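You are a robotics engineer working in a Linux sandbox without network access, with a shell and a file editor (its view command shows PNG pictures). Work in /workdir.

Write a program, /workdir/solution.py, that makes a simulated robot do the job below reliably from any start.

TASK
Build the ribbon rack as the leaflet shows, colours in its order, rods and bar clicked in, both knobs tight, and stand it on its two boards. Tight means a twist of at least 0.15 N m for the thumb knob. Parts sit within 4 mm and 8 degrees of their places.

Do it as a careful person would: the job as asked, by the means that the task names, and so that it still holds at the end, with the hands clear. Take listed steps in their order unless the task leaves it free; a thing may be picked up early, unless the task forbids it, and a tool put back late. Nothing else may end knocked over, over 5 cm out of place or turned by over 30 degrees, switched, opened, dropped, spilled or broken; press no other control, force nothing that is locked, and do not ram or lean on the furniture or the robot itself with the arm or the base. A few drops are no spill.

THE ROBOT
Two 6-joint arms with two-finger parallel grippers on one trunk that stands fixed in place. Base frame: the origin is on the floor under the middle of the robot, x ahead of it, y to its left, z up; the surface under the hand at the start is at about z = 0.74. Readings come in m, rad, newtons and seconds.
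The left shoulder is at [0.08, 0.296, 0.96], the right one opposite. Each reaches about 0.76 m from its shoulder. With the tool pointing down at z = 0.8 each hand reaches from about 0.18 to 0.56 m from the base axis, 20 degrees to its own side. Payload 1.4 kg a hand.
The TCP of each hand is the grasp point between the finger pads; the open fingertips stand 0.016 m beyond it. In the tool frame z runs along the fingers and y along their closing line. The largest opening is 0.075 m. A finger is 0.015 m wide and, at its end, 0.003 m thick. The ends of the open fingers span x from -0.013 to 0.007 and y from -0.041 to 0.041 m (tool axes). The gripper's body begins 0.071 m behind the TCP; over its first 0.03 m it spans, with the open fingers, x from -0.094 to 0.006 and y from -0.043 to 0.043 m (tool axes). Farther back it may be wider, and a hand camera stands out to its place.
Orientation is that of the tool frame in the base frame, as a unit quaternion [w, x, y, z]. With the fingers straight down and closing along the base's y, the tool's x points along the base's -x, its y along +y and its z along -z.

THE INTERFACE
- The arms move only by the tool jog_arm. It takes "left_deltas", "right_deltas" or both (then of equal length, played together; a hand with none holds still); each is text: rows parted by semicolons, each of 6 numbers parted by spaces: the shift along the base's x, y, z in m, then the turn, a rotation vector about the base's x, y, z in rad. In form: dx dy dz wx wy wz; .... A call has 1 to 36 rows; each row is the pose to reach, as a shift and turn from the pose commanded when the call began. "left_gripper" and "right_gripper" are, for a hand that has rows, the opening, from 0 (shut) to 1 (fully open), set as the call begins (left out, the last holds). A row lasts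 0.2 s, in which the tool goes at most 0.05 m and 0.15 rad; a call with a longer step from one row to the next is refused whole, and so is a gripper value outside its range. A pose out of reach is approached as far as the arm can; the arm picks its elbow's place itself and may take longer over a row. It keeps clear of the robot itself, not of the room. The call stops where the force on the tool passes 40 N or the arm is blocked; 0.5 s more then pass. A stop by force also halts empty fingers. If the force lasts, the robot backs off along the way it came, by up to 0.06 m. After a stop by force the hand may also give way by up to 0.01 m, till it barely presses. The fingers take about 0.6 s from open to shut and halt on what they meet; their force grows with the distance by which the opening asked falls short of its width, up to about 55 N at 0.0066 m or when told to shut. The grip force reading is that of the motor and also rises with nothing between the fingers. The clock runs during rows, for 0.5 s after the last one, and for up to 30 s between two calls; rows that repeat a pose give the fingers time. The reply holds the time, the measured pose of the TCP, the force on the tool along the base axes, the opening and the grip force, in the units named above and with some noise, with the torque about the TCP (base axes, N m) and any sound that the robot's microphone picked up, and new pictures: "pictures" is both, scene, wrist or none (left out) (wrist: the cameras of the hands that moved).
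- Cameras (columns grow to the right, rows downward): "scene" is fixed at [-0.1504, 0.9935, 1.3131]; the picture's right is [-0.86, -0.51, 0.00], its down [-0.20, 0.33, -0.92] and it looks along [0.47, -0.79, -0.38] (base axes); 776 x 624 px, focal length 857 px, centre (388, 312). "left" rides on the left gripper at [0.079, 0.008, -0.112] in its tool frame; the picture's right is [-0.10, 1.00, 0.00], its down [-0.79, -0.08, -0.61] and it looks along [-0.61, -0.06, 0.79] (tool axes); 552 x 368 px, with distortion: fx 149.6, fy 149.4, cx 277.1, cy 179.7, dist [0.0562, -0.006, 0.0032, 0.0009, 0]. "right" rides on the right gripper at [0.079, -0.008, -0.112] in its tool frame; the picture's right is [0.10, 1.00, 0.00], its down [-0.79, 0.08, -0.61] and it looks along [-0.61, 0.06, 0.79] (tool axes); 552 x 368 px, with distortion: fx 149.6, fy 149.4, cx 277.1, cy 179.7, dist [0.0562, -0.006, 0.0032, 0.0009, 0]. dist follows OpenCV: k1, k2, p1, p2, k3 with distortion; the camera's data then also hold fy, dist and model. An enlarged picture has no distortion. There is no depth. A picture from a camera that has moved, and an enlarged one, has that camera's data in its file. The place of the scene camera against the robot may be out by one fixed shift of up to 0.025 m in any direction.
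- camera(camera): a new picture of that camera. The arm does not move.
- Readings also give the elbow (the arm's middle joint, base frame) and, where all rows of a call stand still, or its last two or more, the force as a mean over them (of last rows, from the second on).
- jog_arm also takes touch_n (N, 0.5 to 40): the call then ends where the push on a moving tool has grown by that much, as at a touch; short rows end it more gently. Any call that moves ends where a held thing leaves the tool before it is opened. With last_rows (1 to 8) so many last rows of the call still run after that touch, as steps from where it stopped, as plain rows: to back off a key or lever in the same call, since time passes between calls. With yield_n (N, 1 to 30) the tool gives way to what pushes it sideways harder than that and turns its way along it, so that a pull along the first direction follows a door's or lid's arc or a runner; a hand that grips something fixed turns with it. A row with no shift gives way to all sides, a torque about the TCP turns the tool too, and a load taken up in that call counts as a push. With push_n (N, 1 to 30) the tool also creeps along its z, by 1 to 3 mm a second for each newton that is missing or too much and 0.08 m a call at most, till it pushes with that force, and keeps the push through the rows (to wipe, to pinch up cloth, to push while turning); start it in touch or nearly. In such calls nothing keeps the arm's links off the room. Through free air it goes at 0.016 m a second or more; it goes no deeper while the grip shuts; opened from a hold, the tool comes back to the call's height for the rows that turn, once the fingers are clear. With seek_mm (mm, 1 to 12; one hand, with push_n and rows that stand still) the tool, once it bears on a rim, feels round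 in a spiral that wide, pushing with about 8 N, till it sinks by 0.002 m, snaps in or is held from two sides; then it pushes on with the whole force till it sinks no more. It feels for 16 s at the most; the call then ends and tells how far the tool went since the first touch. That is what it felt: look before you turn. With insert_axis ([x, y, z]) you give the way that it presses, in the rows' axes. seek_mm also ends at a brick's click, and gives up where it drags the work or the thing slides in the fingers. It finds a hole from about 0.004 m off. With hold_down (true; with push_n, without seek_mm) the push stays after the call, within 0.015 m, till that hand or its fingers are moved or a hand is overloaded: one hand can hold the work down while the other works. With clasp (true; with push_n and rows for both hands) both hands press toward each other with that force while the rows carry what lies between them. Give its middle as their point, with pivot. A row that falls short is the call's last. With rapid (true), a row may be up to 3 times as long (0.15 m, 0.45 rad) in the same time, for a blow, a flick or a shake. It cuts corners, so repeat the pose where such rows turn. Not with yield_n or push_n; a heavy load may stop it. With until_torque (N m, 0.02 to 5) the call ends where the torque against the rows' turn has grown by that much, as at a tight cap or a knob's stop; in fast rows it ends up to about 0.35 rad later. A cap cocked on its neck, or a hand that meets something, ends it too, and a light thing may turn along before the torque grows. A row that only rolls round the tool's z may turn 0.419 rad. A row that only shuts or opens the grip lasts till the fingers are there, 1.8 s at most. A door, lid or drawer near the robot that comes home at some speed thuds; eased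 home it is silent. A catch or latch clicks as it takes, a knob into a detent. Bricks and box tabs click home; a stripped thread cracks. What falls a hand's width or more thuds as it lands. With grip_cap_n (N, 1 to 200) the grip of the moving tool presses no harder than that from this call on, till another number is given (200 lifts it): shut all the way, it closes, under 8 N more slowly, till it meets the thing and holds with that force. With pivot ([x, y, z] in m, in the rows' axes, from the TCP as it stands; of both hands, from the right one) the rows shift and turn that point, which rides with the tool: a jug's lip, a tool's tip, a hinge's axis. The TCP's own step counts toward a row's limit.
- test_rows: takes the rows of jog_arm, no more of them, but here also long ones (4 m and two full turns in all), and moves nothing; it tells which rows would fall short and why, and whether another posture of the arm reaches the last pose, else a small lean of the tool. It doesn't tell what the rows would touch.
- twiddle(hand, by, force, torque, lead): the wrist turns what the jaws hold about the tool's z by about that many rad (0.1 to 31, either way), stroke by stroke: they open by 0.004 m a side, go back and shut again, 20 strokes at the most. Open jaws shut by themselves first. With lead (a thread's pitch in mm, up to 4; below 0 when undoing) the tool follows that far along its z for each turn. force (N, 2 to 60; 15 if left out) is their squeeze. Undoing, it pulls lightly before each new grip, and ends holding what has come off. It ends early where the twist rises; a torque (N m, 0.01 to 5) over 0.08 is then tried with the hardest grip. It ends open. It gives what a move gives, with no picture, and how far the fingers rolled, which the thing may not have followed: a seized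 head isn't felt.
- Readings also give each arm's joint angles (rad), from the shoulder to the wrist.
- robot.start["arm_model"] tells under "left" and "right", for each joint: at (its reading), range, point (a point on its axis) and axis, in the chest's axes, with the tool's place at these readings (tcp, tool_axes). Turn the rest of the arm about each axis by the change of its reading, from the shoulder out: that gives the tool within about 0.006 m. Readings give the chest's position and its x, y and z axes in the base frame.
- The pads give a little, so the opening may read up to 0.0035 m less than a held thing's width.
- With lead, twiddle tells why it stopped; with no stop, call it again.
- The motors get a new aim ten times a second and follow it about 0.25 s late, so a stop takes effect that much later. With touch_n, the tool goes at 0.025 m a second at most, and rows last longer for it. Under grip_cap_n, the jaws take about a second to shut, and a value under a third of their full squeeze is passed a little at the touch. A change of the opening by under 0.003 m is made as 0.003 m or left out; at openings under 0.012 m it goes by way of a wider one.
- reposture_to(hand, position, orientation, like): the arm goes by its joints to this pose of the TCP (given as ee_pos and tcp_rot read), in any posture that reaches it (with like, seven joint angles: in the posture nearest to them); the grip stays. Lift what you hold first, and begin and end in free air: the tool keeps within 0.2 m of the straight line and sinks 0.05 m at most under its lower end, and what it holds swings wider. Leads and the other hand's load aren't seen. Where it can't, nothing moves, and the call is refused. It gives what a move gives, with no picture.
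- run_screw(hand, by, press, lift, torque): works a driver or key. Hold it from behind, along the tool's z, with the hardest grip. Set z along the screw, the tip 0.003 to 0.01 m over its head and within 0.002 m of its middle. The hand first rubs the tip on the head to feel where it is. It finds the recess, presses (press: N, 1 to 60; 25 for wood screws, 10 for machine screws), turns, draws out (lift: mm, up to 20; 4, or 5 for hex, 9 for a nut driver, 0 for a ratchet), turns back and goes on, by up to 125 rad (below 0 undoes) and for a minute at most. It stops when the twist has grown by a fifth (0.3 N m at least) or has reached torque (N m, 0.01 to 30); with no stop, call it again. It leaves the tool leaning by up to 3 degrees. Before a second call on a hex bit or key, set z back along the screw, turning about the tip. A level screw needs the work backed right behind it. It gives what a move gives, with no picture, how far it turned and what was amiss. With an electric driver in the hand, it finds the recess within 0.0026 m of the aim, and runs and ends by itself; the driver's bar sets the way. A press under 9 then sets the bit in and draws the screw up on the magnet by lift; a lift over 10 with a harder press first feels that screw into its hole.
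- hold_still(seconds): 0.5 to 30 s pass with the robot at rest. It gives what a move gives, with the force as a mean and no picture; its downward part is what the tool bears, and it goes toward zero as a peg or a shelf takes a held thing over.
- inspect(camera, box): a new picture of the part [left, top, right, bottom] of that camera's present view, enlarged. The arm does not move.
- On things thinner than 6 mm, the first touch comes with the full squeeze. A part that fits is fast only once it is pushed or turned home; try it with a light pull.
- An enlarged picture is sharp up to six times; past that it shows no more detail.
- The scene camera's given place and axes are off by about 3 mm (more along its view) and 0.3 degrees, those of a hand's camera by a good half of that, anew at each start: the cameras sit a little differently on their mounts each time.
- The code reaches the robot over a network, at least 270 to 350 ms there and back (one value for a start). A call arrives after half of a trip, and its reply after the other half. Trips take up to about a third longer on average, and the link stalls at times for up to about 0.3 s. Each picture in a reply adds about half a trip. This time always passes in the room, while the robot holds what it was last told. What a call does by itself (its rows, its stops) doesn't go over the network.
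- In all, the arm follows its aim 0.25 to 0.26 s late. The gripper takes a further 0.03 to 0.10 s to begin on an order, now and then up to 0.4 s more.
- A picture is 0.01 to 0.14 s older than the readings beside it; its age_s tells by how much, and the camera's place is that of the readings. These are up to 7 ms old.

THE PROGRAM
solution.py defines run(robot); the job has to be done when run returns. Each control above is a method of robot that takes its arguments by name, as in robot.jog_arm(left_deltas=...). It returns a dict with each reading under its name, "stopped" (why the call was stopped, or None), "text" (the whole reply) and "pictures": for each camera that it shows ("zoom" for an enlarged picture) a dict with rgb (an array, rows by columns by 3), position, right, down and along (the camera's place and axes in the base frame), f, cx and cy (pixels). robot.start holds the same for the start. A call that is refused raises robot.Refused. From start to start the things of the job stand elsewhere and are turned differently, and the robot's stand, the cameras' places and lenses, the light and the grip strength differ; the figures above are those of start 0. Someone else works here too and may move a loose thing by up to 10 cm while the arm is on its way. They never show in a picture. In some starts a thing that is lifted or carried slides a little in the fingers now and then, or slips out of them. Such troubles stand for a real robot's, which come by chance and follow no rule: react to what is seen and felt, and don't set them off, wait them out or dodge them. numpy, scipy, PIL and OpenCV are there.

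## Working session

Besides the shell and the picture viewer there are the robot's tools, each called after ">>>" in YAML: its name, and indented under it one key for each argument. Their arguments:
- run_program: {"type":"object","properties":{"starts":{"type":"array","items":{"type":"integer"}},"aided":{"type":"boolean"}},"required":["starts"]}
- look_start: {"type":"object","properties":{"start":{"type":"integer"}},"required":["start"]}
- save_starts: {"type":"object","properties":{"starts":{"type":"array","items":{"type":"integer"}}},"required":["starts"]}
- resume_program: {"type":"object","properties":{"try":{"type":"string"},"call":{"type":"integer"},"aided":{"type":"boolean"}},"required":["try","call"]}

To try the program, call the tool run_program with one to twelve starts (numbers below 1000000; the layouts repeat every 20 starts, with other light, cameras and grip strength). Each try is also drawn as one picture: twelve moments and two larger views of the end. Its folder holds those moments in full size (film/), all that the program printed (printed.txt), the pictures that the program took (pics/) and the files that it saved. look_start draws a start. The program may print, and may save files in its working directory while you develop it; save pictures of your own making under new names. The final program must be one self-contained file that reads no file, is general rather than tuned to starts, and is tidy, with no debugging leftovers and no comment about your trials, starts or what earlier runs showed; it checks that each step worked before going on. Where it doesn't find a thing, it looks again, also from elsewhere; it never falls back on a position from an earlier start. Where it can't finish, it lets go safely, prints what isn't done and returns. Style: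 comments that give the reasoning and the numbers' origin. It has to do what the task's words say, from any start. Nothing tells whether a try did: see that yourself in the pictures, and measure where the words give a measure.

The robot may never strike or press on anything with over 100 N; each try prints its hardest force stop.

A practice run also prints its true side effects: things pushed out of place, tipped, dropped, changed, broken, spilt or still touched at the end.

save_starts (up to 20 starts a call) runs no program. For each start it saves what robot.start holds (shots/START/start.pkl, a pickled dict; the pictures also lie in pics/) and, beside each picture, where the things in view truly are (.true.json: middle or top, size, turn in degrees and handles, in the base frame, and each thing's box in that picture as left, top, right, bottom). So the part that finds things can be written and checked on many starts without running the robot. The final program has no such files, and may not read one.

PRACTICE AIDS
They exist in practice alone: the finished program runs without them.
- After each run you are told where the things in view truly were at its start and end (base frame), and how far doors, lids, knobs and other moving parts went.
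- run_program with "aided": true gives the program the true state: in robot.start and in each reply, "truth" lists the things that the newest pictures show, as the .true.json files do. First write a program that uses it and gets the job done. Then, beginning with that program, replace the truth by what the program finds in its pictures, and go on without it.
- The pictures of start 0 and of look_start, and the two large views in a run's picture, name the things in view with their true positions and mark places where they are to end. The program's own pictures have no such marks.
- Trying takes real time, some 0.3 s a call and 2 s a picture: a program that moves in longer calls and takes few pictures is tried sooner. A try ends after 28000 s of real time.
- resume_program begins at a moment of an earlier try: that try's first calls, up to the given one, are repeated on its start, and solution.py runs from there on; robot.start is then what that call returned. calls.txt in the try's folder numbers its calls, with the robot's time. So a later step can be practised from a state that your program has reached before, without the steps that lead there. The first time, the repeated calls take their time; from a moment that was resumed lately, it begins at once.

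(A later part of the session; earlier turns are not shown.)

```bash
cd /workdir && ls -la . src runs w 2>/dev/null | head -80 && cat src/a_head.py src/b_belief.py
```

```text
.:
total 76
drwxr-xr-x  8 agent agent 4096 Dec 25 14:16 .
drwxr-xr-x 22 root  root  4096 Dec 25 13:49 ..
-rw-r--r--  1 agent agent  626 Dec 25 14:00 a1.py
-rw-r--r--  1 agent agent 1269 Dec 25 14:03 a2.py
-rw-r--r--  1 agent agent 1480 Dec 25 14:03 a3.py
-rw-r--r--  1 agent agent 1489 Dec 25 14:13 a4.py
-rw-r--r--  1 agent agent  820 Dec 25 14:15 a5.py
-rw-r--r--  1 agent agent 1215 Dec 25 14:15 a6.py
-rw-r--r--  1 agent agent 1637 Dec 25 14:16 a7.py
-rw-r--r--  1 agent agent 4615 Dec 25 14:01 dv.py
-rw-r--r--  1 agent agent  588 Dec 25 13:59 mont.py
drwxr-xr-x  2 agent agent 4096 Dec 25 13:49 pics
drwxr-xr-x  9 agent agent 4096 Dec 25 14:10 runs
drwxr-xr-x 22 agent agent 4096 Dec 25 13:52 shots
-rw-r--r--  1 agent agent 3067 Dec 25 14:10 solution.py
drwxr-xr-x  2 agent agent 4096 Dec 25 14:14 src
drwxr-xr-x  3 agent agent 4096 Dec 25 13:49 start0
drwxr-xr-x  2 agent agent 4096 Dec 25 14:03 w

runs:
total 36
drwxr-xr-x 9 agent agent 4096 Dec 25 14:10 .
drwxr-xr-x 8 agent agent 4096 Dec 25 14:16 ..
drwxr-xr-x 4 agent agent 4096 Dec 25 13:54 002_start4
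drwxr-xr-x 3 agent agent 4096 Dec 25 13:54 003_start6
drwxr-xr-x 4 agent agent 4096 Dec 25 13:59 004_start4
drwxr-xr-x 4 agent agent 4096 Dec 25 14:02 005_start14
drwxr-xr-x 4 agent agent 4096 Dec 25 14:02 005_start16
drwxr-xr-x 4 agent agent 4096 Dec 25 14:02 005_start6
drwxr-xr-x 4 agent agent 4096 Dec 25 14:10 006_start14

src:
total 56
drwxr-xr-x 2 agent agent  4096 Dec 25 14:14 .
drwxr-xr-x 8 agent agent  4096 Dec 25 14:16 ..
-rw-r--r-- 1 agent agent  3139 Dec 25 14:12 a_head.py
-rw-r--r-- 1 agent agent  3133 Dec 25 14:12 b_belief.py
-rw-r--r-- 1 agent agent  7642 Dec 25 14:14 c_shapes.py
-rw-r--r-- 1 agent agent 12574 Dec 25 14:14 d_vision.py
-rw-r--r-- 1 agent agent  1408 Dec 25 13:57 e1.py
-rw-r--r-- 1 agent agent   659 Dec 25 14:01 e2.py
-rw-r--r-- 1 agent agent  1230 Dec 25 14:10 e3.py
-rw-r--r-- 1 agent agent  1837 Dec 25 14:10 x0.py

w:
total 18484
drwxr-xr-x 2 agent agent    4096 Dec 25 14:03 .
drwxr-xr-x 8 agent agent    4096 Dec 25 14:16 ..
-rw-r--r-- 1 agent agent   54834 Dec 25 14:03 a2.pkl
-rw-r--r-- 1 agent agent  666560 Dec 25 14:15 m.png
-rw-r--r-- 1 agent agent 2257364 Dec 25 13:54 m1.png
-rw-r--r-- 1 agent agent 1937987 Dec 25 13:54 m2.png
-rw-r--r-- 1 agent agent  849794 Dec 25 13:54 m3.png
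-rw-r--r-- 1 agent agent 2641433 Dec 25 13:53 sc0.png
-rw-r--r-- 1 agent agent 2471295 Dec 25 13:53 sc1.png
-rw-r--r-- 1 agent agent 2601570 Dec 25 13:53 sc2.png
-rw-r--r-- 1 agent agent 2761291 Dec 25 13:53 sc3.png
-rw-r--r-- 1 agent agent 2651213 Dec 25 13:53 sc4.png
"""Builds the ribbon rack and stands it up.

The arms' readings are off by degrees and millimetres, while the fits allow about one millimetre. So every part is
matched edge by edge in enlarged pictures of the hand cameras, and one Kalman filter learns from these matches where
the parts are, how they lie in the fingers and how each arm's readings err.
"""
import cv2
import numpy as np
from scipy.ndimage import gaussian_filter1d, map_coordinates
from scipy.spatial import ConvexHull
from scipy.spatial.transform import Rotation

MM = 0.001
DEG = np.pi / 180
UP = np.array([0.0, 0.0, 1.0])
TABLE = 0.74            # given; an error in it is taken up by the arms' estimated offsets
TRAY = TABLE + 4 * MM   # floor of both trays


class Trouble(Exception):
    """A step could not be done, even after trying again."""


# ---------------------------------------------------------------------------------------------------------------------
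# Poses are 4 x 4 matrices. A twist is a small shift and turn (6 numbers) along the base axes.

def turn(vector):
    return Rotation.from_rotvec(vector).as_matrix()


def turn_of(matrix):
    return Rotation.from_matrix(matrix).as_rotvec()


def pose(position=(0, 0, 0), axes=None):
    result = np.eye(4)
    result[:3, 3] = position
    if axes is not None:
        result[:3, :3] = axes
    return result


def inverse(frame):
    return pose(-frame[:3, :3].T @ frame[:3, 3], frame[:3, :3].T)


def put(frame, points):
    return np.asarray(points) @ frame[:3, :3].T + frame[:3, 3]


def nudged(frame, twist):
    return pose(frame[:3, 3] + twist[:3], turn(twist[3:]) @ frame[:3, :3])


def shifted(frame, shift):
    return pose(frame[:3, 3] + shift, frame[:3, :3])


def twist_between(start, end):
    return np.r_[end[:3, 3] - start[:3, 3], turn_of(end[:3, :3] @ start[:3, :3].T)]


def lever(offset):
    """Matrix that restates a twist for a point that lies `offset` away."""
    result = np.eye(6)
    result[:3, 3:] = np.cross(np.eye(3), offset).T
    return result


def squared_up(matrix):
    """Nearest true rotation to a matrix of rounded axes."""
    left, _, right = np.linalg.svd(matrix)
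    return left @ right


def unit(vectors):
    return vectors / np.maximum(np.linalg.norm(vectors, axis=-1, keepdims=True), 1e-12)


def wrapped(angle):
    return (angle + np.pi) % (2 * np.pi) - np.pi


def yaw_of(direction):
    return np.arctan2(direction[1], direction[0])


def angle_between(a, b):
    return np.arctan2(np.linalg.norm(np.cross(a, b)), np.dot(a, b))


def swing(start, end):
    """Shortest rotation that takes one direction to another."""
    return turn(unit(np.cross(start, end)) * angle_between(start, end))


def tool_axes(yaw, pitch=0.0):
    """Fingers down, camera looking toward `yaw`; `pitch` leans the fingertips that way."""
    return turn(yaw * UP) @ turn([0, -pitch, 0]) @ np.diag([-1.0, 1.0, -1.0])


def doubt(across, along, tilt, spin):
    """Standard deviations of a pose in its own axes: mm across and along its z, degrees across and about its z."""
    return np.array([across * MM, across * MM, along * MM, tilt * DEG, tilt * DEG, spin * DEG])


# ---------------------------------------------------------------------------------------------------------------------
# What is known, and how well.

class Belief:
    """Kalman filter over the errors of all its members, which keep their own best estimates."""

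    def __init__(self, size=192):
        self.cov = np.zeros((size, size))
        self.members = []
        self.used = 0

    def enrol(self, member, sigma):
        slot = slice(self.used, self.used + len(sigma))
        self.used = slot.stop
        self.cov[slot, slot] = np.diag(np.square(sigma))
        self.members.append(member)
        return slot

    def learn(self, sway, weight, pull):
        """Takes in a measurement of sway @ errors, given as its inverse covariance and that times its value."""
        spread = self.cov @ sway.T
        gain = spread @ np.linalg.inv(np.eye(len(pull)) + weight @ sway @ spread)
        step = gain @ pull
        self.cov -= gain @ weight @ spread.T
        self.cov = (self.cov + self.cov.T) / 2
        for member in self.members:
            member.correct(step[member.slot])


class Frame:
    """An uncertain pose that rides on a parent: an arm, another frame, or the table (None)."""

    def __init__(self, belief, parent=None, local=None, sigma=np.zeros(6)):
        self.belief = belief
        self.parent = parent
        self.local = pose() if local is None else local
        self.slot = belief.enrol(self, sigma)

    @property
    def pose(self):
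        return self.local if self.parent is None else self.parent.pose @ self.local

    @property
    def position(self):
        return self.pose[:3, 3]

    @property
    def axis(self):
        return self.pose[:3, 2]

    def sway(self, point):
        """How the filter's errors move this frame, as a twist at `point`."""
        result = np.zeros((6, len(self.belief.cov))) if self.parent is None else self.parent.sway(point)
        here = self.pose
        result[:, self.slot] += lever(point - here[:3, 3]) @ np.kron(np.eye(2), here[:3, :3])
        return result

    def correct(self, step):
        self.local = self.local @ pose(step[:3], turn(step[3:]))

    def loosen(self, sigma):
        """It may have moved by about this much since it was last seen."""
        self.belief.cov[self.slot, self.slot] += np.diag(np.square(sigma))

    def assume(self, parent, local, sigma):
        """Forgets the estimate and starts from this one."""
        self.parent, self.local = parent, local
        self.belief.cov[self.slot, :] = 0
        self.belief.cov[:, self.slot] = 0
        self.loosen(sigma)

    def attach(self, parent):
        """Rides on another parent from now on; what is known of its pose carries over."""
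        here = self.pose
        sway = self.sway(here[:3, 3])
        if parent is not None:
            sway -= parent.sway(here[:3, 3])
        change = np.eye(len(self.belief.cov))
        change[self.slot] = np.kron(np.eye(2), here[:3, :3].T) @ sway
        self.belief.cov = change @ self.belief.cov @ change.T
        self.parent, self.local = parent, here if parent is None else inverse(parent.pose) @ here
```

```bash
cd /workdir && cat src/c_shapes.py src/d_vision.py
```

```text
# ---------------------------------------------------------------------------------------------------------------------
# The parts' shapes, measured in enlarged pictures. z runs along the rods.

# Paint: hue in degrees, its tolerance, and the least saturation (about two thirds of what the part shows).
PAINTS = {"teal": (185, 22, 0.26), "wood": (31, 11, 0.25), "red": (-2, 13, 0.40), "orange": (22, 10, 0.42),
          "yellow": (48, 11, 0.45), "green": (133, 26, 0.26), "blue": (225, 16, 0.38), "purple": (269, 20, 0.30),
          "pink": (333, 14, 0.24)}

# Boards: origin under the middle, x toward the square-cornered edge that they stand on, y away from the bar.
BOARD_WIDTH, BOARD_LENGTH, BOARD_THICK, BOARD_CORNER = 58 * MM, 172 * MM, 14 * MM, 15 * MM
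HOLES = {"bar": np.array([-3, -64, 0]) * MM, "middle": np.array([-3, -13, 0]) * MM, "far": np.array([-3, 52, 0]) * MM}
# Rods and bar: origin at the lower shoulder, which comes to rest on the teal board.
TENON, SPAN, STUD, PIN = 12 * MM, 92 * MM, 25 * MM, 12 * MM
ROLL_RADIUS = 26 * MM
ROLL_HEIGHTS = {"red": 18 * MM, "orange": 22 * MM, "yellow": 24 * MM, "green": 26 * MM,
                "purple": 26 * MM, "blue": 24 * MM, "pink": 22 * MM, "black": 18 * MM}
KNOB_RADIUS, KNOB_HEIGHT = 12.6 * MM, 15 * MM

EDGE_STEP = 1 * MM
# One row for each point on an edge. `out` leads off the painted face; `border` tells that the paint ends there.
EDGE = np.dtype([("at", float, 3), ("along", float, 3), ("out", float, 3), ("paint", "U8"), ("border", bool)])


def edges(at, along, out, paint, border=True):
    result = np.zeros(len(at), EDGE)
    result["at"], result["along"], result["out"], result["paint"], result["border"] = at, along, out, paint, border
    return result


def circle(radius, centre=(0, 0), start=0.0, sweep=2 * np.pi):
    count = int(max(24, radius * sweep / EDGE_STEP))
    angles = start + sweep * (np.arange(count) + 0.5) / count
    return np.asarray(centre)[:2] + radius * np.c_[np.cos(angles), np.sin(angles)]


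def screens(planes, eye, points):
    """Which points a convex body hides from the eye. It is given by its planes: normal . x + offset <= 0 inside."""
    at_eye = planes[:, :3] @ eye + planes[:, 3]
    closing = at_eye - (points @ planes[:, :3].T + planes[:, 3])
    share = at_eye / np.where(np.abs(closing) < 1e-12, 1e-12, closing)
    enter = np.where(closing >= 0, share, 0).max(axis=1)
    leave = np.where(closing < 0, share, 1).min(axis=1)
    return np.maximum(enter, 0) < np.minimum(leave, 1)


class Prism:
    """A convex outline (anticlockwise) drawn out along z. `rims` tells whether its lower and upper rim show clearly."""

    def __init__(self, outline, low, high, paint, rims=(True, True)):
        self.low, self.high, self.paint, self.rims = low, high, paint, rims
        self.corners = np.c_[outline, np.zeros(len(outline))]
        sides = np.roll(self.corners, -1, axis=0) - self.corners
        self.normals = np.cross(unit(sides), UP)
        counts = np.maximum(1, np.round(np.linalg.norm(sides, axis=1) / EDGE_STEP)).astype(int)
        self.side = np.repeat(np.arange(len(sides)), counts)
        shares = np.concatenate([(np.arange(count) + 0.5) / count for count in counts])
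        self.rim = self.corners[self.side] + shares[:, None] * sides[self.side]
        offsets = -(self.normals * self.corners).sum(axis=1)
        self.planes = np.r_[np.c_[self.normals, offsets], [[0, 0, 1, -high], [0, 0, -1, low]]]

    def edges(self, eye):
        facing = (self.normals * (eye - self.corners)).sum(axis=1) > 0
        front, out = facing[self.side], self.normals[self.side]
        found = []
        for height, way, clear in ((self.low, -1, self.rims[0]), (self.high, 1, self.rims[1])):
            face_seen = (eye[2] - height) * way > 0
            rim = edges(self.rim + height * UP, np.cross(UP, out), out if face_seen else way * UP, self.paint,
                        front != face_seen)
            found.append(rim[clear & rim["border"]])
        heights = np.arange(self.low + EDGE_STEP / 2, self.high, EDGE_STEP)[:, None]
        for corner in np.flatnonzero(facing != np.roll(facing, 1)):
            out = unit(self.normals[corner] + self.normals[corner - 1])
            found.append(edges(self.corners[corner] + heights * UP, UP, out, self.paint))
        return np.concatenate(found)


class Marking:
    """Edges that hide nothing: a ring on a face, or a traced line."""

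    planes = None

    def __init__(self, points, seen_from=None):
        self.points, self.seen_from = points, seen_from

    def edges(self, eye):
        if self.seen_from is None:
            return self.points
        # A face that is seen at a grazing angle shows its markings too squashed to use.
        return self.points[unit(eye - self.points["at"]) @ self.seen_from > 0.2]


def drum(radius, low, high, paint, rims=(True, True)):
    return Prism(circle(radius), low, high, paint, rims)


def ring(radius, height, paint, painted_inside, centre=(0, 0), face=1):
    flat = circle(radius, centre)
    out = unit(np.c_[flat - np.asarray(centre)[:2], np.zeros(len(flat))])
    points = edges(np.c_[flat, np.full(len(flat), height)], np.cross(UP, out), out if painted_inside else -out, paint)
    return Marking(points, face * UP)


def board_shape(paint, bore):
    x, y, r = BOARD_WIDTH / 2, BOARD_LENGTH / 2, BOARD_CORNER
    outline = np.r_[[[x, -y], [x, y]], circle(r, (r - x, y - r), np.pi / 2, np.pi / 2),
                    circle(r, (r - x, r - y), np.pi, np.pi / 2)]
    # The paint ends at the foot of each hole's 1 mm chamfer.
    holes = [ring(bore, BOARD_THICK - 1 * MM, paint, False, centre) for centre in HOLES.values()]
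    return [Prism(outline, 0, BOARD_THICK, paint)] + holes


def rod_shape(paint, radius, tip):
    chamfer = 1.2 * MM
    return [drum(4 * MM, chamfer - TENON, 0, paint, (True, False)),
            drum(radius, 0, SPAN - chamfer, paint),
            drum(3 * MM, SPAN, SPAN + tip - chamfer, "metal", (False, False)),
            drum(3 * MM - chamfer, SPAN + tip - chamfer / 2, SPAN + tip, "metal", (False, True))]


def roll_shape(colour):
    height = ROLL_HEIGHTS[colour]
    # Each face is a coloured ring between a cream hub and a cream rim.
    faces = [ring(radius, z, colour, inside, face=face) for radius, inside in ((11 * MM, False), (24 * MM, True))
             for z, face in ((height, 1), (0, -1))]
    return [drum(25.2 * MM, 2 * MM, height - 2 * MM, colour, (False, False))] + faces


def knob_shape():
    return [drum(KNOB_RADIUS, 3 * MM, KNOB_HEIGHT, "red")]


class Part(Frame):
    """A frame with a shape. It takes part in pictures only once it has been found."""

    def __init__(self, belief, name, shape, paint):
        super().__init__(belief)
        self.name, self.shape, self.paint = name, shape, paint
        self.found = False

    def edges(self, eye):
        """The edges that face the eye, in base axes."""
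        here = self.pose
        result = np.concatenate([piece.edges(put(inverse(here), eye)) for piece in self.shape])
        result["at"] = put(here, result["at"])
        result["along"] = result["along"] @ here[:3, :3].T
        result["out"] = result["out"] @ here[:3, :3].T
        return result

    def hides(self, eye, points, margin):
        """Which points lie behind this part, grown by `margin`."""
        back = inverse(self.pose)
        eye, points = put(back, eye), put(back, points)
        hidden = np.zeros(len(points), bool)
        for piece in self.shape:
            if piece.planes is not None:
                hidden |= screens(piece.planes - [0, 0, 0, margin], eye, points)
        return hidden


# ---------------------------------------------------------------------------------------------------------------------
# Pictures, and matching parts in them.

def soft(value, limit, width):
    """A soft test of value > limit."""
    return np.clip((value - limit) / width + 0.5, 0, 1)


def sample(image, pixels):
    """Values between the pixels; a pixel's middle lies at half coordinates."""
    return map_coordinates(image, [pixels[..., 1] - 0.5, pixels[..., 0] - 0.5], order=1, mode="nearest")


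def white_balance(rgb):
    """Gains that make the table grey: it is the bright, nearly colourless area in the picture's upper half."""
    upper = rgb[:len(rgb) // 2].reshape(-1, 3).astype(np.float32)
    bright = upper.max(axis=1)
    table = (bright > np.percentile(bright, 60)) & (upper.min(axis=1) > 0.7 * bright)
    white = np.median(upper[table], axis=0) if table.any() else np.ones(3)
    return (white.mean() / white).astype(np.float32)


class Lens:
    """Maps points in a camera's own axes to pixels and back."""

    def __init__(self, data):
        self.focal = np.array([data["f"], data.get("fy", data["f"])])
        self.centre = np.array([data["cx"], data["cy"]])
        self.distortion = np.array(data.get("dist", np.zeros(5)), float)
        self.size = np.array(data["rgb"].shape[1::-1])

    def distort(self, flat):
        k1, k2, p1, p2, k3 = self.distortion
        x, y = flat[..., 0], flat[..., 1]
        r2 = x * x + y * y
        bulge = 1 + np.minimum(r2, 5) * (k1 + np.minimum(r2, 5) * (k2 + np.minimum(r2, 5) * k3))
        return np.stack([x * bulge + 2 * p1 * x * y + p2 * (r2 + 2 * x * x),
                         y * bulge + p1 * (r2 + 2 * y * y) + 2 * p2 * x * y], axis=-1)

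    def project(self, points):
        return self.distort(points[..., :2] / np.maximum(points[..., 2:], 1e-3)) * self.focal + self.centre

    def rays(self, pixels):
        target = (np.asarray(pixels, float) - self.centre) / self.focal
        flat = target.copy()
        for _ in range(8):
            flat += 0.9 * (target - self.distort(flat))
        return np.concatenate([flat, np.ones(flat.shape[:-1] + (1,))], axis=-1)


class Picture:
    """One picture of a hand's camera. It is valid until that arm moves."""

    def __init__(self, data, camera, gains):
        self.lens, self.camera = Lens(data), camera
        self.rgb = data["rgb"].astype(np.float32) * gains
        self.hsv = cv2.cvtColor(cv2.GaussianBlur(self.rgb, (0, 0), 0.8) / 255, cv2.COLOR_RGB2HSV)
        self.white = np.percentile(self.hsv[..., 2], 90)
        self.cache = {}

    def project(self, points):
        return self.lens.project(put(inverse(self.camera.pose), points))

    def on_level(self, pixels, height):
        """Where the pixels' rays meet a level plane (far away for rays that do not)."""
        rays = self.lens.rays(pixels) @ self.camera.pose[:3, :3].T
        eye = self.camera.position
        return eye + rays * ((height - eye[2]) / np.minimum(rays[..., 2:], -1e-3))

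    def paint(self, name):
        """How well each pixel fits a paint, from 0 to 1."""
        if name not in self.cache:
            hue, saturation, value = np.moveaxis(self.hsv, 2, 0)
            if name == "black":
                self.cache[name] = soft(0.4 * self.white, value, 0.15 * self.white)
            else:
                middle, tolerance, least = PAINTS[name]
                off = np.abs((hue - middle + 180) % 360 - 180)
                self.cache[name] = (soft(tolerance, off, 6) * soft(saturation, least, 0.1)
                                    * soft(value, 0.16 * self.white, 0.05))
        return self.cache[name]

    def grain(self, blur):
        """Edge strength by direction (xx, xy, yy), capped so that faint edges count nearly as much as bold ones."""
        if blur not in self.cache:
            smooth = cv2.GaussianBlur(self.rgb, (0, 0), 1.2)
            dx, dy = (cv2.Sobel(smooth, -1, a, b, scale=0.125) for a, b in ((1, 0), (0, 1)))
            tensor = np.stack([(dx * dx).sum(2), (dx * dy).sum(2), (dy * dy).sum(2)], axis=2)
            tensor /= tensor[..., :1] + tensor[..., 2:] + 16
            self.cache[blur] = cv2.GaussianBlur(tensor, (0, 0), blur)
        return self.cache[blur]

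    def painted(self, points, inside, outside):
        """How well the pixels on both sides of edges fit their paint. Bare metal may look like anything."""
        result = np.ones(inside.shape[:-1])
        for name in set(points["paint"]) - {"metal"}:
            these, fit = points["paint"] == name, self.paint(name)
            result[these] = sample(fit, inside[these]) * (1 - 0.7 * sample(fit, outside[these]))
        return result


class Outline:
    """A part's visible edges in a picture, and how they move with a twist of the part."""

    SPACING = 4     # pixels between edge points; closer ones would tell nothing new

    def __init__(self, picture, part, others):
        eye, origin = picture.camera.position, part.position
        points = part.edges(eye)
        pixels = picture.project(points["at"])
        keep = np.all((pixels > 4) & (pixels < picture.lens.size - 4), axis=1)
        points, pixels = points[keep], pixels[keep]
        keep = np.sort(np.unique(np.floor(pixels / self.SPACING), axis=0, return_index=True)[1])
        points = points[keep]
        # A part's own pieces are shrunk and the sight lines ended early, so that an edge does not hide itself.
        short = points["at"] + 2.5 * MM * unit(eye - points["at"])
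        hidden = part.hides(eye, short, -0.2 * MM)
        for other in others:
            if other is not part:
                hidden |= other.hides(eye, short, 0.6 * MM)
        self.points = points = points[~hidden]
        self.pixels = picture.project(points["at"])
        step = 0.1 * MM
        by_shift = np.stack([picture.project(points["at"] + step * e) - self.pixels for e in np.eye(3)], axis=2) / step
        by_turn = np.cross((points["at"] - origin)[:, None, :], by_shift)
        self.motion = np.concatenate([by_shift, by_turn], axis=2)
        along = unit(np.einsum("nij,nj->ni", by_shift, points["along"]))
        normals = np.c_[along[:, 1], -along[:, 0]]
        self.normals = normals * np.sign(np.einsum("ni,nij,nj->n", normals, by_shift, points["out"]))[:, None]
        self.slopes = np.einsum("ni,nij->nj", self.normals, self.motion)

    def rate(self, picture, twists, blur):
        """A rough score for each of many twists."""
        few = slice(None, None, max(1, len(self.points) // 100))
        normals = self.normals[few, None]
        pixels = self.pixels[few, None] + np.einsum("nij,mj->nmi", self.motion[few], twists)
        column, row = np.moveaxis(np.clip(pixels, 0, picture.lens.size - 1).astype(int), 2, 0)
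        tensor = picture.grain(blur)[row, column]
        x, y = normals[..., 0], normals[..., 1]
        across = tensor[..., 0] * x * x + 2 * tensor[..., 1] * x * y + tensor[..., 2] * y * y
        gap = (1.5 + blur / 2) * normals
        return (across * (0.1 + picture.painted(self.points[few], pixels - gap, pixels + gap))).mean(axis=0)

    def roughly(self, picture, spread):
        """The best twist within a covariance, by sampling ever more closely round the best samples."""
        random = np.random.default_rng(0)
        values, vectors = np.linalg.eigh(spread)
        root = vectors * np.sqrt(np.maximum(values, 0))
        reach = np.sqrt(np.mean(np.square(self.slopes @ root).sum(axis=1)))
        best, scale = np.zeros((1, 6)), 1.3
        while True:
            blur = int(np.clip(reach * scale / 4, 1, 6))
            trials = best[random.integers(len(best), size=500)] + scale * random.normal(size=(500, 6))
            trials = np.r_[best, trials]
            scores = self.rate(picture, trials @ root.T, blur) * np.exp(-np.square(trials).sum(axis=1) / 150)
            best, scale = trials[np.argsort(-scores)[:8]], scale / 2.2
            if reach * scale < 0.7:
                return root @ best[0]

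    def measure(self, picture, window):
        """For each point: how far off along its normal the edge really is, and how sure that is."""
        steps = np.arange(-window - 4, window + 4.1, 0.5)
        normals = self.normals[:, None]
        line = self.pixels[:, None] + steps[None, :, None] * normals
        sideways = normals[..., ::-1] * [1, -1]
        profile = np.stack([sum(sample(picture.rgb[..., c], line + k * sideways) for k in (-1, 0, 1)) / 3
                            for c in range(3)], axis=2)
        slope = 2 * np.linalg.norm(gaussian_filter1d(profile, 1.6, axis=1, order=1), axis=2)
        peak = (slope >= np.roll(slope, 1, axis=1)) & (slope > np.roll(slope, -1, axis=1)) & (np.abs(steps) <= window)
        sure = peak * soft(slope, 3, 4) * picture.painted(self.points, line - 2.5 * normals, line + 2.5 * normals)
        pick = (sure * np.sqrt(slope) * np.exp(-np.square(steps / window))).argmax(axis=1)
        pick = np.clip(pick, 5, len(steps) - 6)
        rows = np.arange(len(pick))
        # The lens blurs light, not the picture's gamma-coded values: the edge is the middle of the step in light.
        light = (profile[rows[:, None], pick[:, None] + np.arange(-5, 6)] / 255) ** 2.2
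        rise = np.maximum(np.einsum("nsc,nc->ns", np.diff(light, axis=1), light[:, -1] - light[:, 0]), 0) ** 2
        middle = rise @ (np.arange(10) - 4.5) / np.maximum(rise.sum(axis=1), 1e-20) / 2
        return steps[pick] + middle, sure[rows, pick]


class Match:
    """Fits one part in one picture, starting from the estimate. Nothing is changed until `accept`."""

    EDGE_NOISE = 0.35                           # pixels
    INDEPENDENT = 40                            # neighbouring points share their errors: count at most this many
    FLOOR = doubt(0.12, 0.12, 0.08, 0.08)       # the shapes and the lens are known no better

    def __init__(self, picture, part, others, search=None):
        self.part, self.quality, self.count = part, 0.0, 0
        start, self.origin = part.local, part.position
        self.sway = part.sway(self.origin) - picture.camera.sway(self.origin)
        self.spread = self.sway @ part.belief.cov @ self.sway.T + np.diag(self.FLOOR ** 2)
        self.twist = np.zeros(6)
        spread = self.spread
        if search is not None:
            spread = np.linalg.inv(np.linalg.inv(spread) + np.diag(search ** -2.0))
        base, carrier = part.pose, pose() if part.parent is None else part.parent.pose
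        try:
            for window in (None, 5, 3, 2):
                part.local = inverse(carrier) @ nudged(base, self.twist)
                self.outline = Outline(picture, part, others)
                self.count = len(self.outline.points)
                if self.count < 10:
                    self.quality = 0.0
                    return
                if window is None:
                    self.twist = self.outline.roughly(picture, spread)
                else:
                    self.refine(picture, window)
        finally:
            part.local = start
        self.pose = nudged(base, self.twist)

    def refine(self, picture, window):
        offsets, sure = self.outline.measure(picture, window)
        # A seventh unknown takes up how much wider or narrower the blur makes the whole part look.
        slopes = np.c_[self.outline.slopes, np.ones(self.count)]
        offsets = offsets + slopes[:, :6] @ self.twist
        prior = np.zeros((7, 7))
        prior[:6, :6], prior[6, 6] = np.linalg.inv(self.spread), 0.25 ** -2
        solution = np.r_[self.twist, 0]
        for tolerance in np.geomspace(window, max(0.8, window / 3), 6):
            self.misses = offsets - slopes @ solution
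            weights = sure / (1 + np.square(self.misses / tolerance)) ** 2
            weights *= min(1, self.INDEPENDENT / max(weights.sum(), 1e-9)) / self.EDGE_NOISE ** 2
            weight, pull = slopes.T @ (weights[:, None] * slopes), slopes.T @ (weights * offsets)
            solution = np.linalg.solve(weight + prior, pull)
        self.twist = solution[:6]
        share = weight[:6, 6] / (weight[6, 6] + prior[6, 6])
        self.weight, self.pull = weight[:6, :6] - np.outer(share, weight[6, :6]), pull[:6] - share * pull[6]
        self.hits = (sure > 0.25) & (np.abs(self.misses) < 1.2)
        self.quality = self.hits.mean()
        self.surprise = np.sqrt(self.twist @ prior[:6, :6] @ self.twist)

    def accept(self):
        damping = np.linalg.inv(np.eye(6) + self.weight @ np.diag(self.FLOOR ** 2))
        self.part.belief.learn(self.sway, damping @ self.weight, damping @ self.pull)
```

```bash
cd /workdir && cat src/x0.py dv.py mont.py && cat shots/0/pics/000_scene.true.json | head -c 5000
```

```text
import numpy as np, pickle, cv2
from scipy.spatial.transform import Rotation as Rot
def rv(v): return Rot.from_rotvec(v).as_matrix()
def lg(R): return Rot.from_matrix(R).as_rotvec()
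def qR(q): return Rot.from_quat([q[1],q[2],q[3],q[0]]).as_matrix()
DOWN=np.diag([-1.,1,-1])
def toolR(yaw,pitch=0,roll=0): return rv([0,0,np.radians(yaw)])@rv([0,-np.radians(pitch),0])@rv([np.radians(roll),0,0])@DOWN
LOG=[]
class X:
    def __init__(s,robot): s.r=robot; s.last=robot.start; LOG.append(('start',None,robot.start))
    def call(s,name,tag=None,**kw):
        r=getattr(s.r,name)(**kw); LOG.append((name,dict(kw,tag=tag),r))
        if 'left_ee_pos' in r: s.last=r
        return r
    def pose(s,h): return np.array(s.last[h+'_ee_pos']),qR(s.last[h+'_tcp_rot'])
    def rel(s,h,d,w=(0,0,0),step=0.03,hold=0,**kw):
        d=np.array(d,float);w=np.array(w,float)
        n=int(max(1,np.ceil(np.linalg.norm(d)/step),np.ceil(np.linalg.norm(w)/0.12)))
        rows=[np.r_[d,w]*(i+1)/n for i in range(n)]; rows+=[rows[-1]]*hold
        return s.call('jog_arm',**{h+'_deltas':';'.join(' '.join('%.5f'%v for v in r) for r in rows)},**kw)
    def go(s,h,p,R,**kw):
        p0,R0=s.pose(h); return s.rel(h,np.array(p)-p0,lg(R@R0.T),**kw)
    def save(s): pickle.dump(LOG,open('log.pkl','wb'))
def camR(p):
    U,_,V=np.linalg.svd(np.c_[p['right'],p['down'],p['along']]); return U@V
def zoom(x,h,P,k,tag=None):
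    p=x.r.start['pictures'][h]; e0,R0=np.array(x.r.start[h+'_ee_pos']),qR(x.r.start[h+'_tcp_rot']); e,R=x.pose(h)
    c=camR(p).T@(e0+R0@R.T@(np.array(P)-e)-p['position']); a,b=c[:2]/c[2]; r=a*a+b*b; g=1+r*(p['dist'][0]+r*p['dist'][1])
    u,v=p['f']*a*g+p['cx'],p['f']*b*g+p['cy']; w,hh=276/k,184/k
    u=np.clip(u,w,552-w); v=np.clip(v,hh,368-hh)
    return x.call('inspect',tag=tag,camera=h,box=[int(u-w),int(v-hh),int(u+w),int(v+hh)])
import numpy as np, pickle, cv2, json
from scipy.spatial.transform import Rotation as Rot
from scipy.optimize import least_squares
from scipy.ndimage import map_coordinates, gaussian_filter1d
np.set_printoptions(precision=2,suppress=True,linewidth=200)
def rv(v): return Rot.from_rotvec(v).as_matrix()
def lg(R): return Rot.from_matrix(R).as_rotvec()
def qR(q): return Rot.from_quat([q[1],q[2],q[3],q[0]]).as_matrix()
def camR(p):
    U,_,V=np.linalg.svd(np.c_[p['right'],p['down'],p['along']]); return U@V
def proj(p,Pc):
    x=Pc[...,0]/Pc[...,2]; y=Pc[...,1]/Pc[...,2]
    if 'dist' in p:
        k1,k2,p1,p2,k3=p['dist']; r=x*x+y*y; g=1+r*(k1+r*(k2+r*k3))
        x,y=x*g+2*p1*x*y+p2*(r+2*x*x), y*g+p1*(r+2*y*y)+2*p2*x*y
    return np.stack([p['f']*x+p['cx'],p.get('fy',p['f'])*y+p['cy']],-1)
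NAMES='red orange yellow green purple blue pink black'.split()
def roll_blobs(p):
    # cream hubs surrounded by a colour
    rgb=p['rgb'].astype(np.float32); hsv=cv2.cvtColor(rgb/255,cv2.COLOR_RGB2HSV); return hsv
def edges(p,uv,n,w,sign):
    g=p.setdefault('_g',p['rgb'].astype(np.float32).min(2))
    s=np.arange(-w,w+.01,.5); Q=uv[:,None]+s[None,:,None]*n[:,None]
    v=map_coordinates(g,[Q[...,1]-.5,Q[...,0]-.5],order=1,mode='nearest')
    d=gaussian_filter1d(v,1.2,axis=1,order=1)*sign[:,None]
    i=np.clip(d.argmax(1),1,len(s)-2); k=np.arange(len(i))
    a,b,c=d[k,i-1],d[k,i],d[k,i+1]
    off=s[i]+.5*np.clip(.5*(a-c)/np.minimum(a-2*b+c,-1e-6),-1,1)
    H,W=g.shape
    ok=(b>3)&(uv[:,0]>w)&(uv[:,0]<W-w)&(uv[:,1]>w)&(uv[:,1]<H-w)
    return uv+off[:,None]*n,ok
def fit_rolls(p,rolls,R,t,radii=(.0108,.024),ws=(3,2,1.5,1.5)):
    a=np.linspace(0,2*np.pi,48,endpoint=False); c=np.c_[np.cos(a),np.sin(a),0*a]; tg=np.c_[-np.sin(a),np.cos(a),0*a]
    C=np.repeat(np.array(rolls),96,0); D=np.tile(c,(2*len(rolls),1)); T=np.tile(tg,(2*len(rolls),1)); ring=np.tile(np.repeat([0,1],48),len(rolls))
    x=np.r_[np.zeros(6),radii]
    def pts(x,e=0): return proj(p,(C+D*x[6:][ring][:,None]+e-t-x[3:6])@(rv(x[:3])@R))
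    for w in ws:
        uv=pts(x); tt=pts(x,T*1e-4)-uv; n=np.c_[tt[:,1],-tt[:,0]]; n/=np.linalg.norm(n,axis=1)[:,None]
        n*=np.sign(((pts(x,D*1e-4)-uv)*n).sum(1))[:,None]
        q,ok=edges(p,uv,n,w*max(1,p['f']/300),np.where(ring,1,-1))
        s=least_squares(lambda x:((pts(x)-q)*n).sum(1)[ok],x,loss='cauchy',f_scale=.3,x_scale=[.01]*3+[.001]*5); x=s.x
    return rv(x[:3])@R,t+x[3:6],x[6:],np.median(abs(s.fun)),ok.sum()
def init_rolls(p,rolls,R,t):
    # coarse search over the camera's turn: colourfulness on the rings
    rgb=p['rgb'].astype(np.float32); g=cv2.GaussianBlur(rgb.min(2),(0,0),1.0)
    a=np.linspace(0,2*np.pi,16,endpoint=False); c=np.c_[np.cos(a),np.sin(a),0*a]
    P=np.concatenate([np.array(rolls)[:,None]+c*r for r in (.009,.0175,.025)],1)
    def sc(x):
        uv=proj(p,(P-t-x[3:])@(rv(x[:3])@R)); v=map_coordinates(g,[uv[...,1],uv[...,0]],order=1,cval=0)
        return -(.5*v[:,:16]-v[:,16:32]+.5*v[:,32:]).sum()
    rng=np.random.default_rng(0); X=rng.normal(size=(3000,6))*np.r_[[.04]*3,[.006]*3]
    from scipy.optimize import minimize
    S=np.array([sc(x) for x in X]); sca=np.r_[[.04]*3,[.006]*3]
    b=min((minimize(lambda y:sc(y*sca),X[i]/sca,method='Nelder-Mead',options=dict(initial_simplex=X[i]/sca+np.r_[np.zeros((1,6)),np.eye(6)*.3])) for i in np.argsort(S)[:5]),key=lambda r:r.fun).x*sca
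    return rv(b[:3])@R,t+b[3:]
class FK:
    def __init__(s,start,h):
        m=start['arm_model'][h]; k=[0,1,3,4,5,6]; s.k=k
        s.at=np.array(m['at'])[k]; s.pt=np.array(m['point'])[k]+[0,0,.96]; s.ax=np.array(m['axis'])[k]; s.ax/=np.linalg.norm(s.ax,axis=1)[:,None]
        s.rng=np.array(m['range'])[k]; s.tcp=np.array(m['tcp'])+[0,0,.96]; U,_,V=np.linalg.svd(np.array(m['tool_axes']).T); s.R=U@V
    def fk(s,q):
        R=np.eye(3); t=np.zeros(3); A=[];P=[]
        for i in range(6):
            A.append(R@s.ax[i]); P.append(R@s.pt[i]+t)
            Q=rv(s.ax[i]*(q[i]-s.at[i])); t=R@(s.pt[i]-Q@s.pt[i])+t; R=R@Q
        p=R@s.tcp+t; A=np.array(A); P=np.array(P)
        return p,R@s.R,np.r_[np.cross(A,p-P).T,A.T],P
    def ik(s,p,R,q=None):
        q=np.array(s.at if q is None else q,float)
        for i in range(60):
            a,B,J,_=s.fk(q); e=np.r_[p-a,.3*lg(R@B.T)]; J=J*np.r_[1,1,1,.3,.3,.3][:,None]
            if np.linalg.norm(e)<1e-5: break
            q=np.clip(q+np.clip(np.linalg.solve(J.T@J+1e-5*np.eye(6),J.T@e),-.3,.3),s.rng[:,0],s.rng[:,1])
        return q,np.linalg.norm(e)
DOWN=np.diag([-1.,1,-1])
def toolR(yaw,pitch=0,roll=0): return rv([0,0,np.radians(yaw)])@rv([0,-np.radians(pitch),0])@rv([np.radians(roll),0,0])@DOWN
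import sys
from PIL import Image, ImageDraw
out=sys.argv[1]; cols=int(sys.argv[2]); fs=sys.argv[3:]
ims=[Image.open(f).convert('RGB') for f in fs]
w=min(i.width for i in ims); 
ims=[i.resize((w,int(i.height*w/i.width))) if i.width!=w else i for i in ims]
h=max(i.height for i in ims)
W=Image.new('RGB',(w*cols,h*((len(ims)+cols-1)//cols)))
for j,i in enumerate(ims):
    W.paste(i,((j%cols)*w,(j//cols)*h)); ImageDraw.Draw(W).text(((j%cols)*w+3,(j//cols)*h+3),fs[j].split('/')[-1],fill=(255,255,0))
if W.width>1700: W=W.resize((1700,int(W.height*1700/W.width)),Image.LANCZOS)
W.save(out)
{"time_s": 0.0, "things": [{"name": "rack end board", "centre": [0.434, 0.014, 0.747], "size": [0.058, 0.172, 0.014], "yaw": 135.0, "tilt": 0, "foot_top_z": [0.74, 0.754], "box": [320, 351, 441, 387]}, {"name": "closing board", "centre": [0.386, -0.151, 0.751], "size": [0.058, 0.172, 0.014], "yaw": -89.0, "tilt": 0, "foot_top_z": [0.744, 0.758], "box": [408, 313, 497, 354]}, {"name": "ribbon roll", "centre": [0.354, 0.196, 0.753], "size": [0.052, 0.052, 0.018], "yaw": -91.0, "tilt": 0, "foot_top_z": [0.744, 0.762], "box": [338, 417, 379, 450]}, {"name": "ribbon roll", "centre": [0.519, 0.277, 0.755], "size": [0.052, 0.052, 0.022], "yaw": -91.0, "tilt": 0, "foot_top_z": [0.744, 0.766], "box": [195, 408, 238, 443]}, {"name": "ribbon roll", "centre": [0.273, 0.282, 0.756], "size": [0.052, 0.052, 0.024], "yaw": -91.0, "tilt": 0, "foot_top_z": [0.744, 0.768], "box": [354, 461, 400, 504]}, {"name": "ribbon roll", "centre": [0.436, 0.195, 0.757], "size": [0.052, 0.052, 0.026], "yaw": -91.0, "tilt": 0, "foot_top_z": [0.744, 0.77], "box": [287, 395, 327, 432]}, {"name": "ribbon roll", "centre": [0.355, 0.28, 0.757], "size": [0.052, 0.052, 0.026], "yaw": -91.0, "tilt": 0, "foot_top_z": [0.744, 0.77], "box":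 [297, 440, 341, 482]}, {"name": "ribbon roll", "centre": [0.272, 0.198, 0.756], "size": [0.052, 0.052, 0.024], "yaw": -91.0, "tilt": 0, "foot_top_z": [0.744, 0.768], "box": [393, 430, 436, 469]}, {"name": "ribbon roll", "centre": [0.437, 0.279, 0.755], "size": [0.052, 0.052, 0.022], "yaw": -91.0, "tilt": 0, "foot_top_z": [0.744, 0.766], "box": [244, 425, 287, 462]}, {"name": "ribbon roll", "centre": [0.518, 0.193, 0.753], "size": [0.052, 0.052, 0.018], "yaw": -91.0, "tilt": 0, "foot_top_z": [0.744, 0.762], "box": [239, 385, 278, 415]}, {"name": "reel rod", "centre": [0.533, -0.186, 0.81], "size": [0.012, 0.012, 0.129], "yaw": -89.0, "tilt": 0, "foot_top_z": [0.746, 0.875], "box": [387, 240, 394, 306]}, {"name": "thumb knob", "centre": [0.399, -0.26, 0.751], "size": [0.026, 0.025, 0.015], "yaw": 70.0, "tilt": 0, "foot_top_z": [0.744, 0.759], "box": [471, 303, 487, 315]}, {"name": "reel rod", "centre": [0.534, -0.241, 0.81], "size": [0.012, 0.012, 0.129], "yaw": -89.0, "tilt": 0, "foot_top_z": [0.746, 0.875], "box": [403, 231, 410, 296]}, {"name": "thumb knob", "centre": [0.471, -0.236, 0.751], "size": [0.026, 0.025, 0.015], "yaw": 37.0, "tilt": 0, "foot_top_z": [0.744, 0.759], "box": [428, 299, 443, 311]}, {"name": "guide bar", "centre": [0.532, -0.131, 0.804], "size": [0.011, 0.011, 0.116], "yaw": -89.0, "tilt": 0, "foot_top_z": [0.746, 0.862], "box": [370, 256, 377, 317]}, {"name": "reel tray", "centre": [0.396, 0.237, 0.745], "size": [0.18, 0.335, 0.011], "yaw": -91.0, "tilt": 0, "foot_top_z": [0.74, 0.751], "box": [167, 381, 454, 525]}]}
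```

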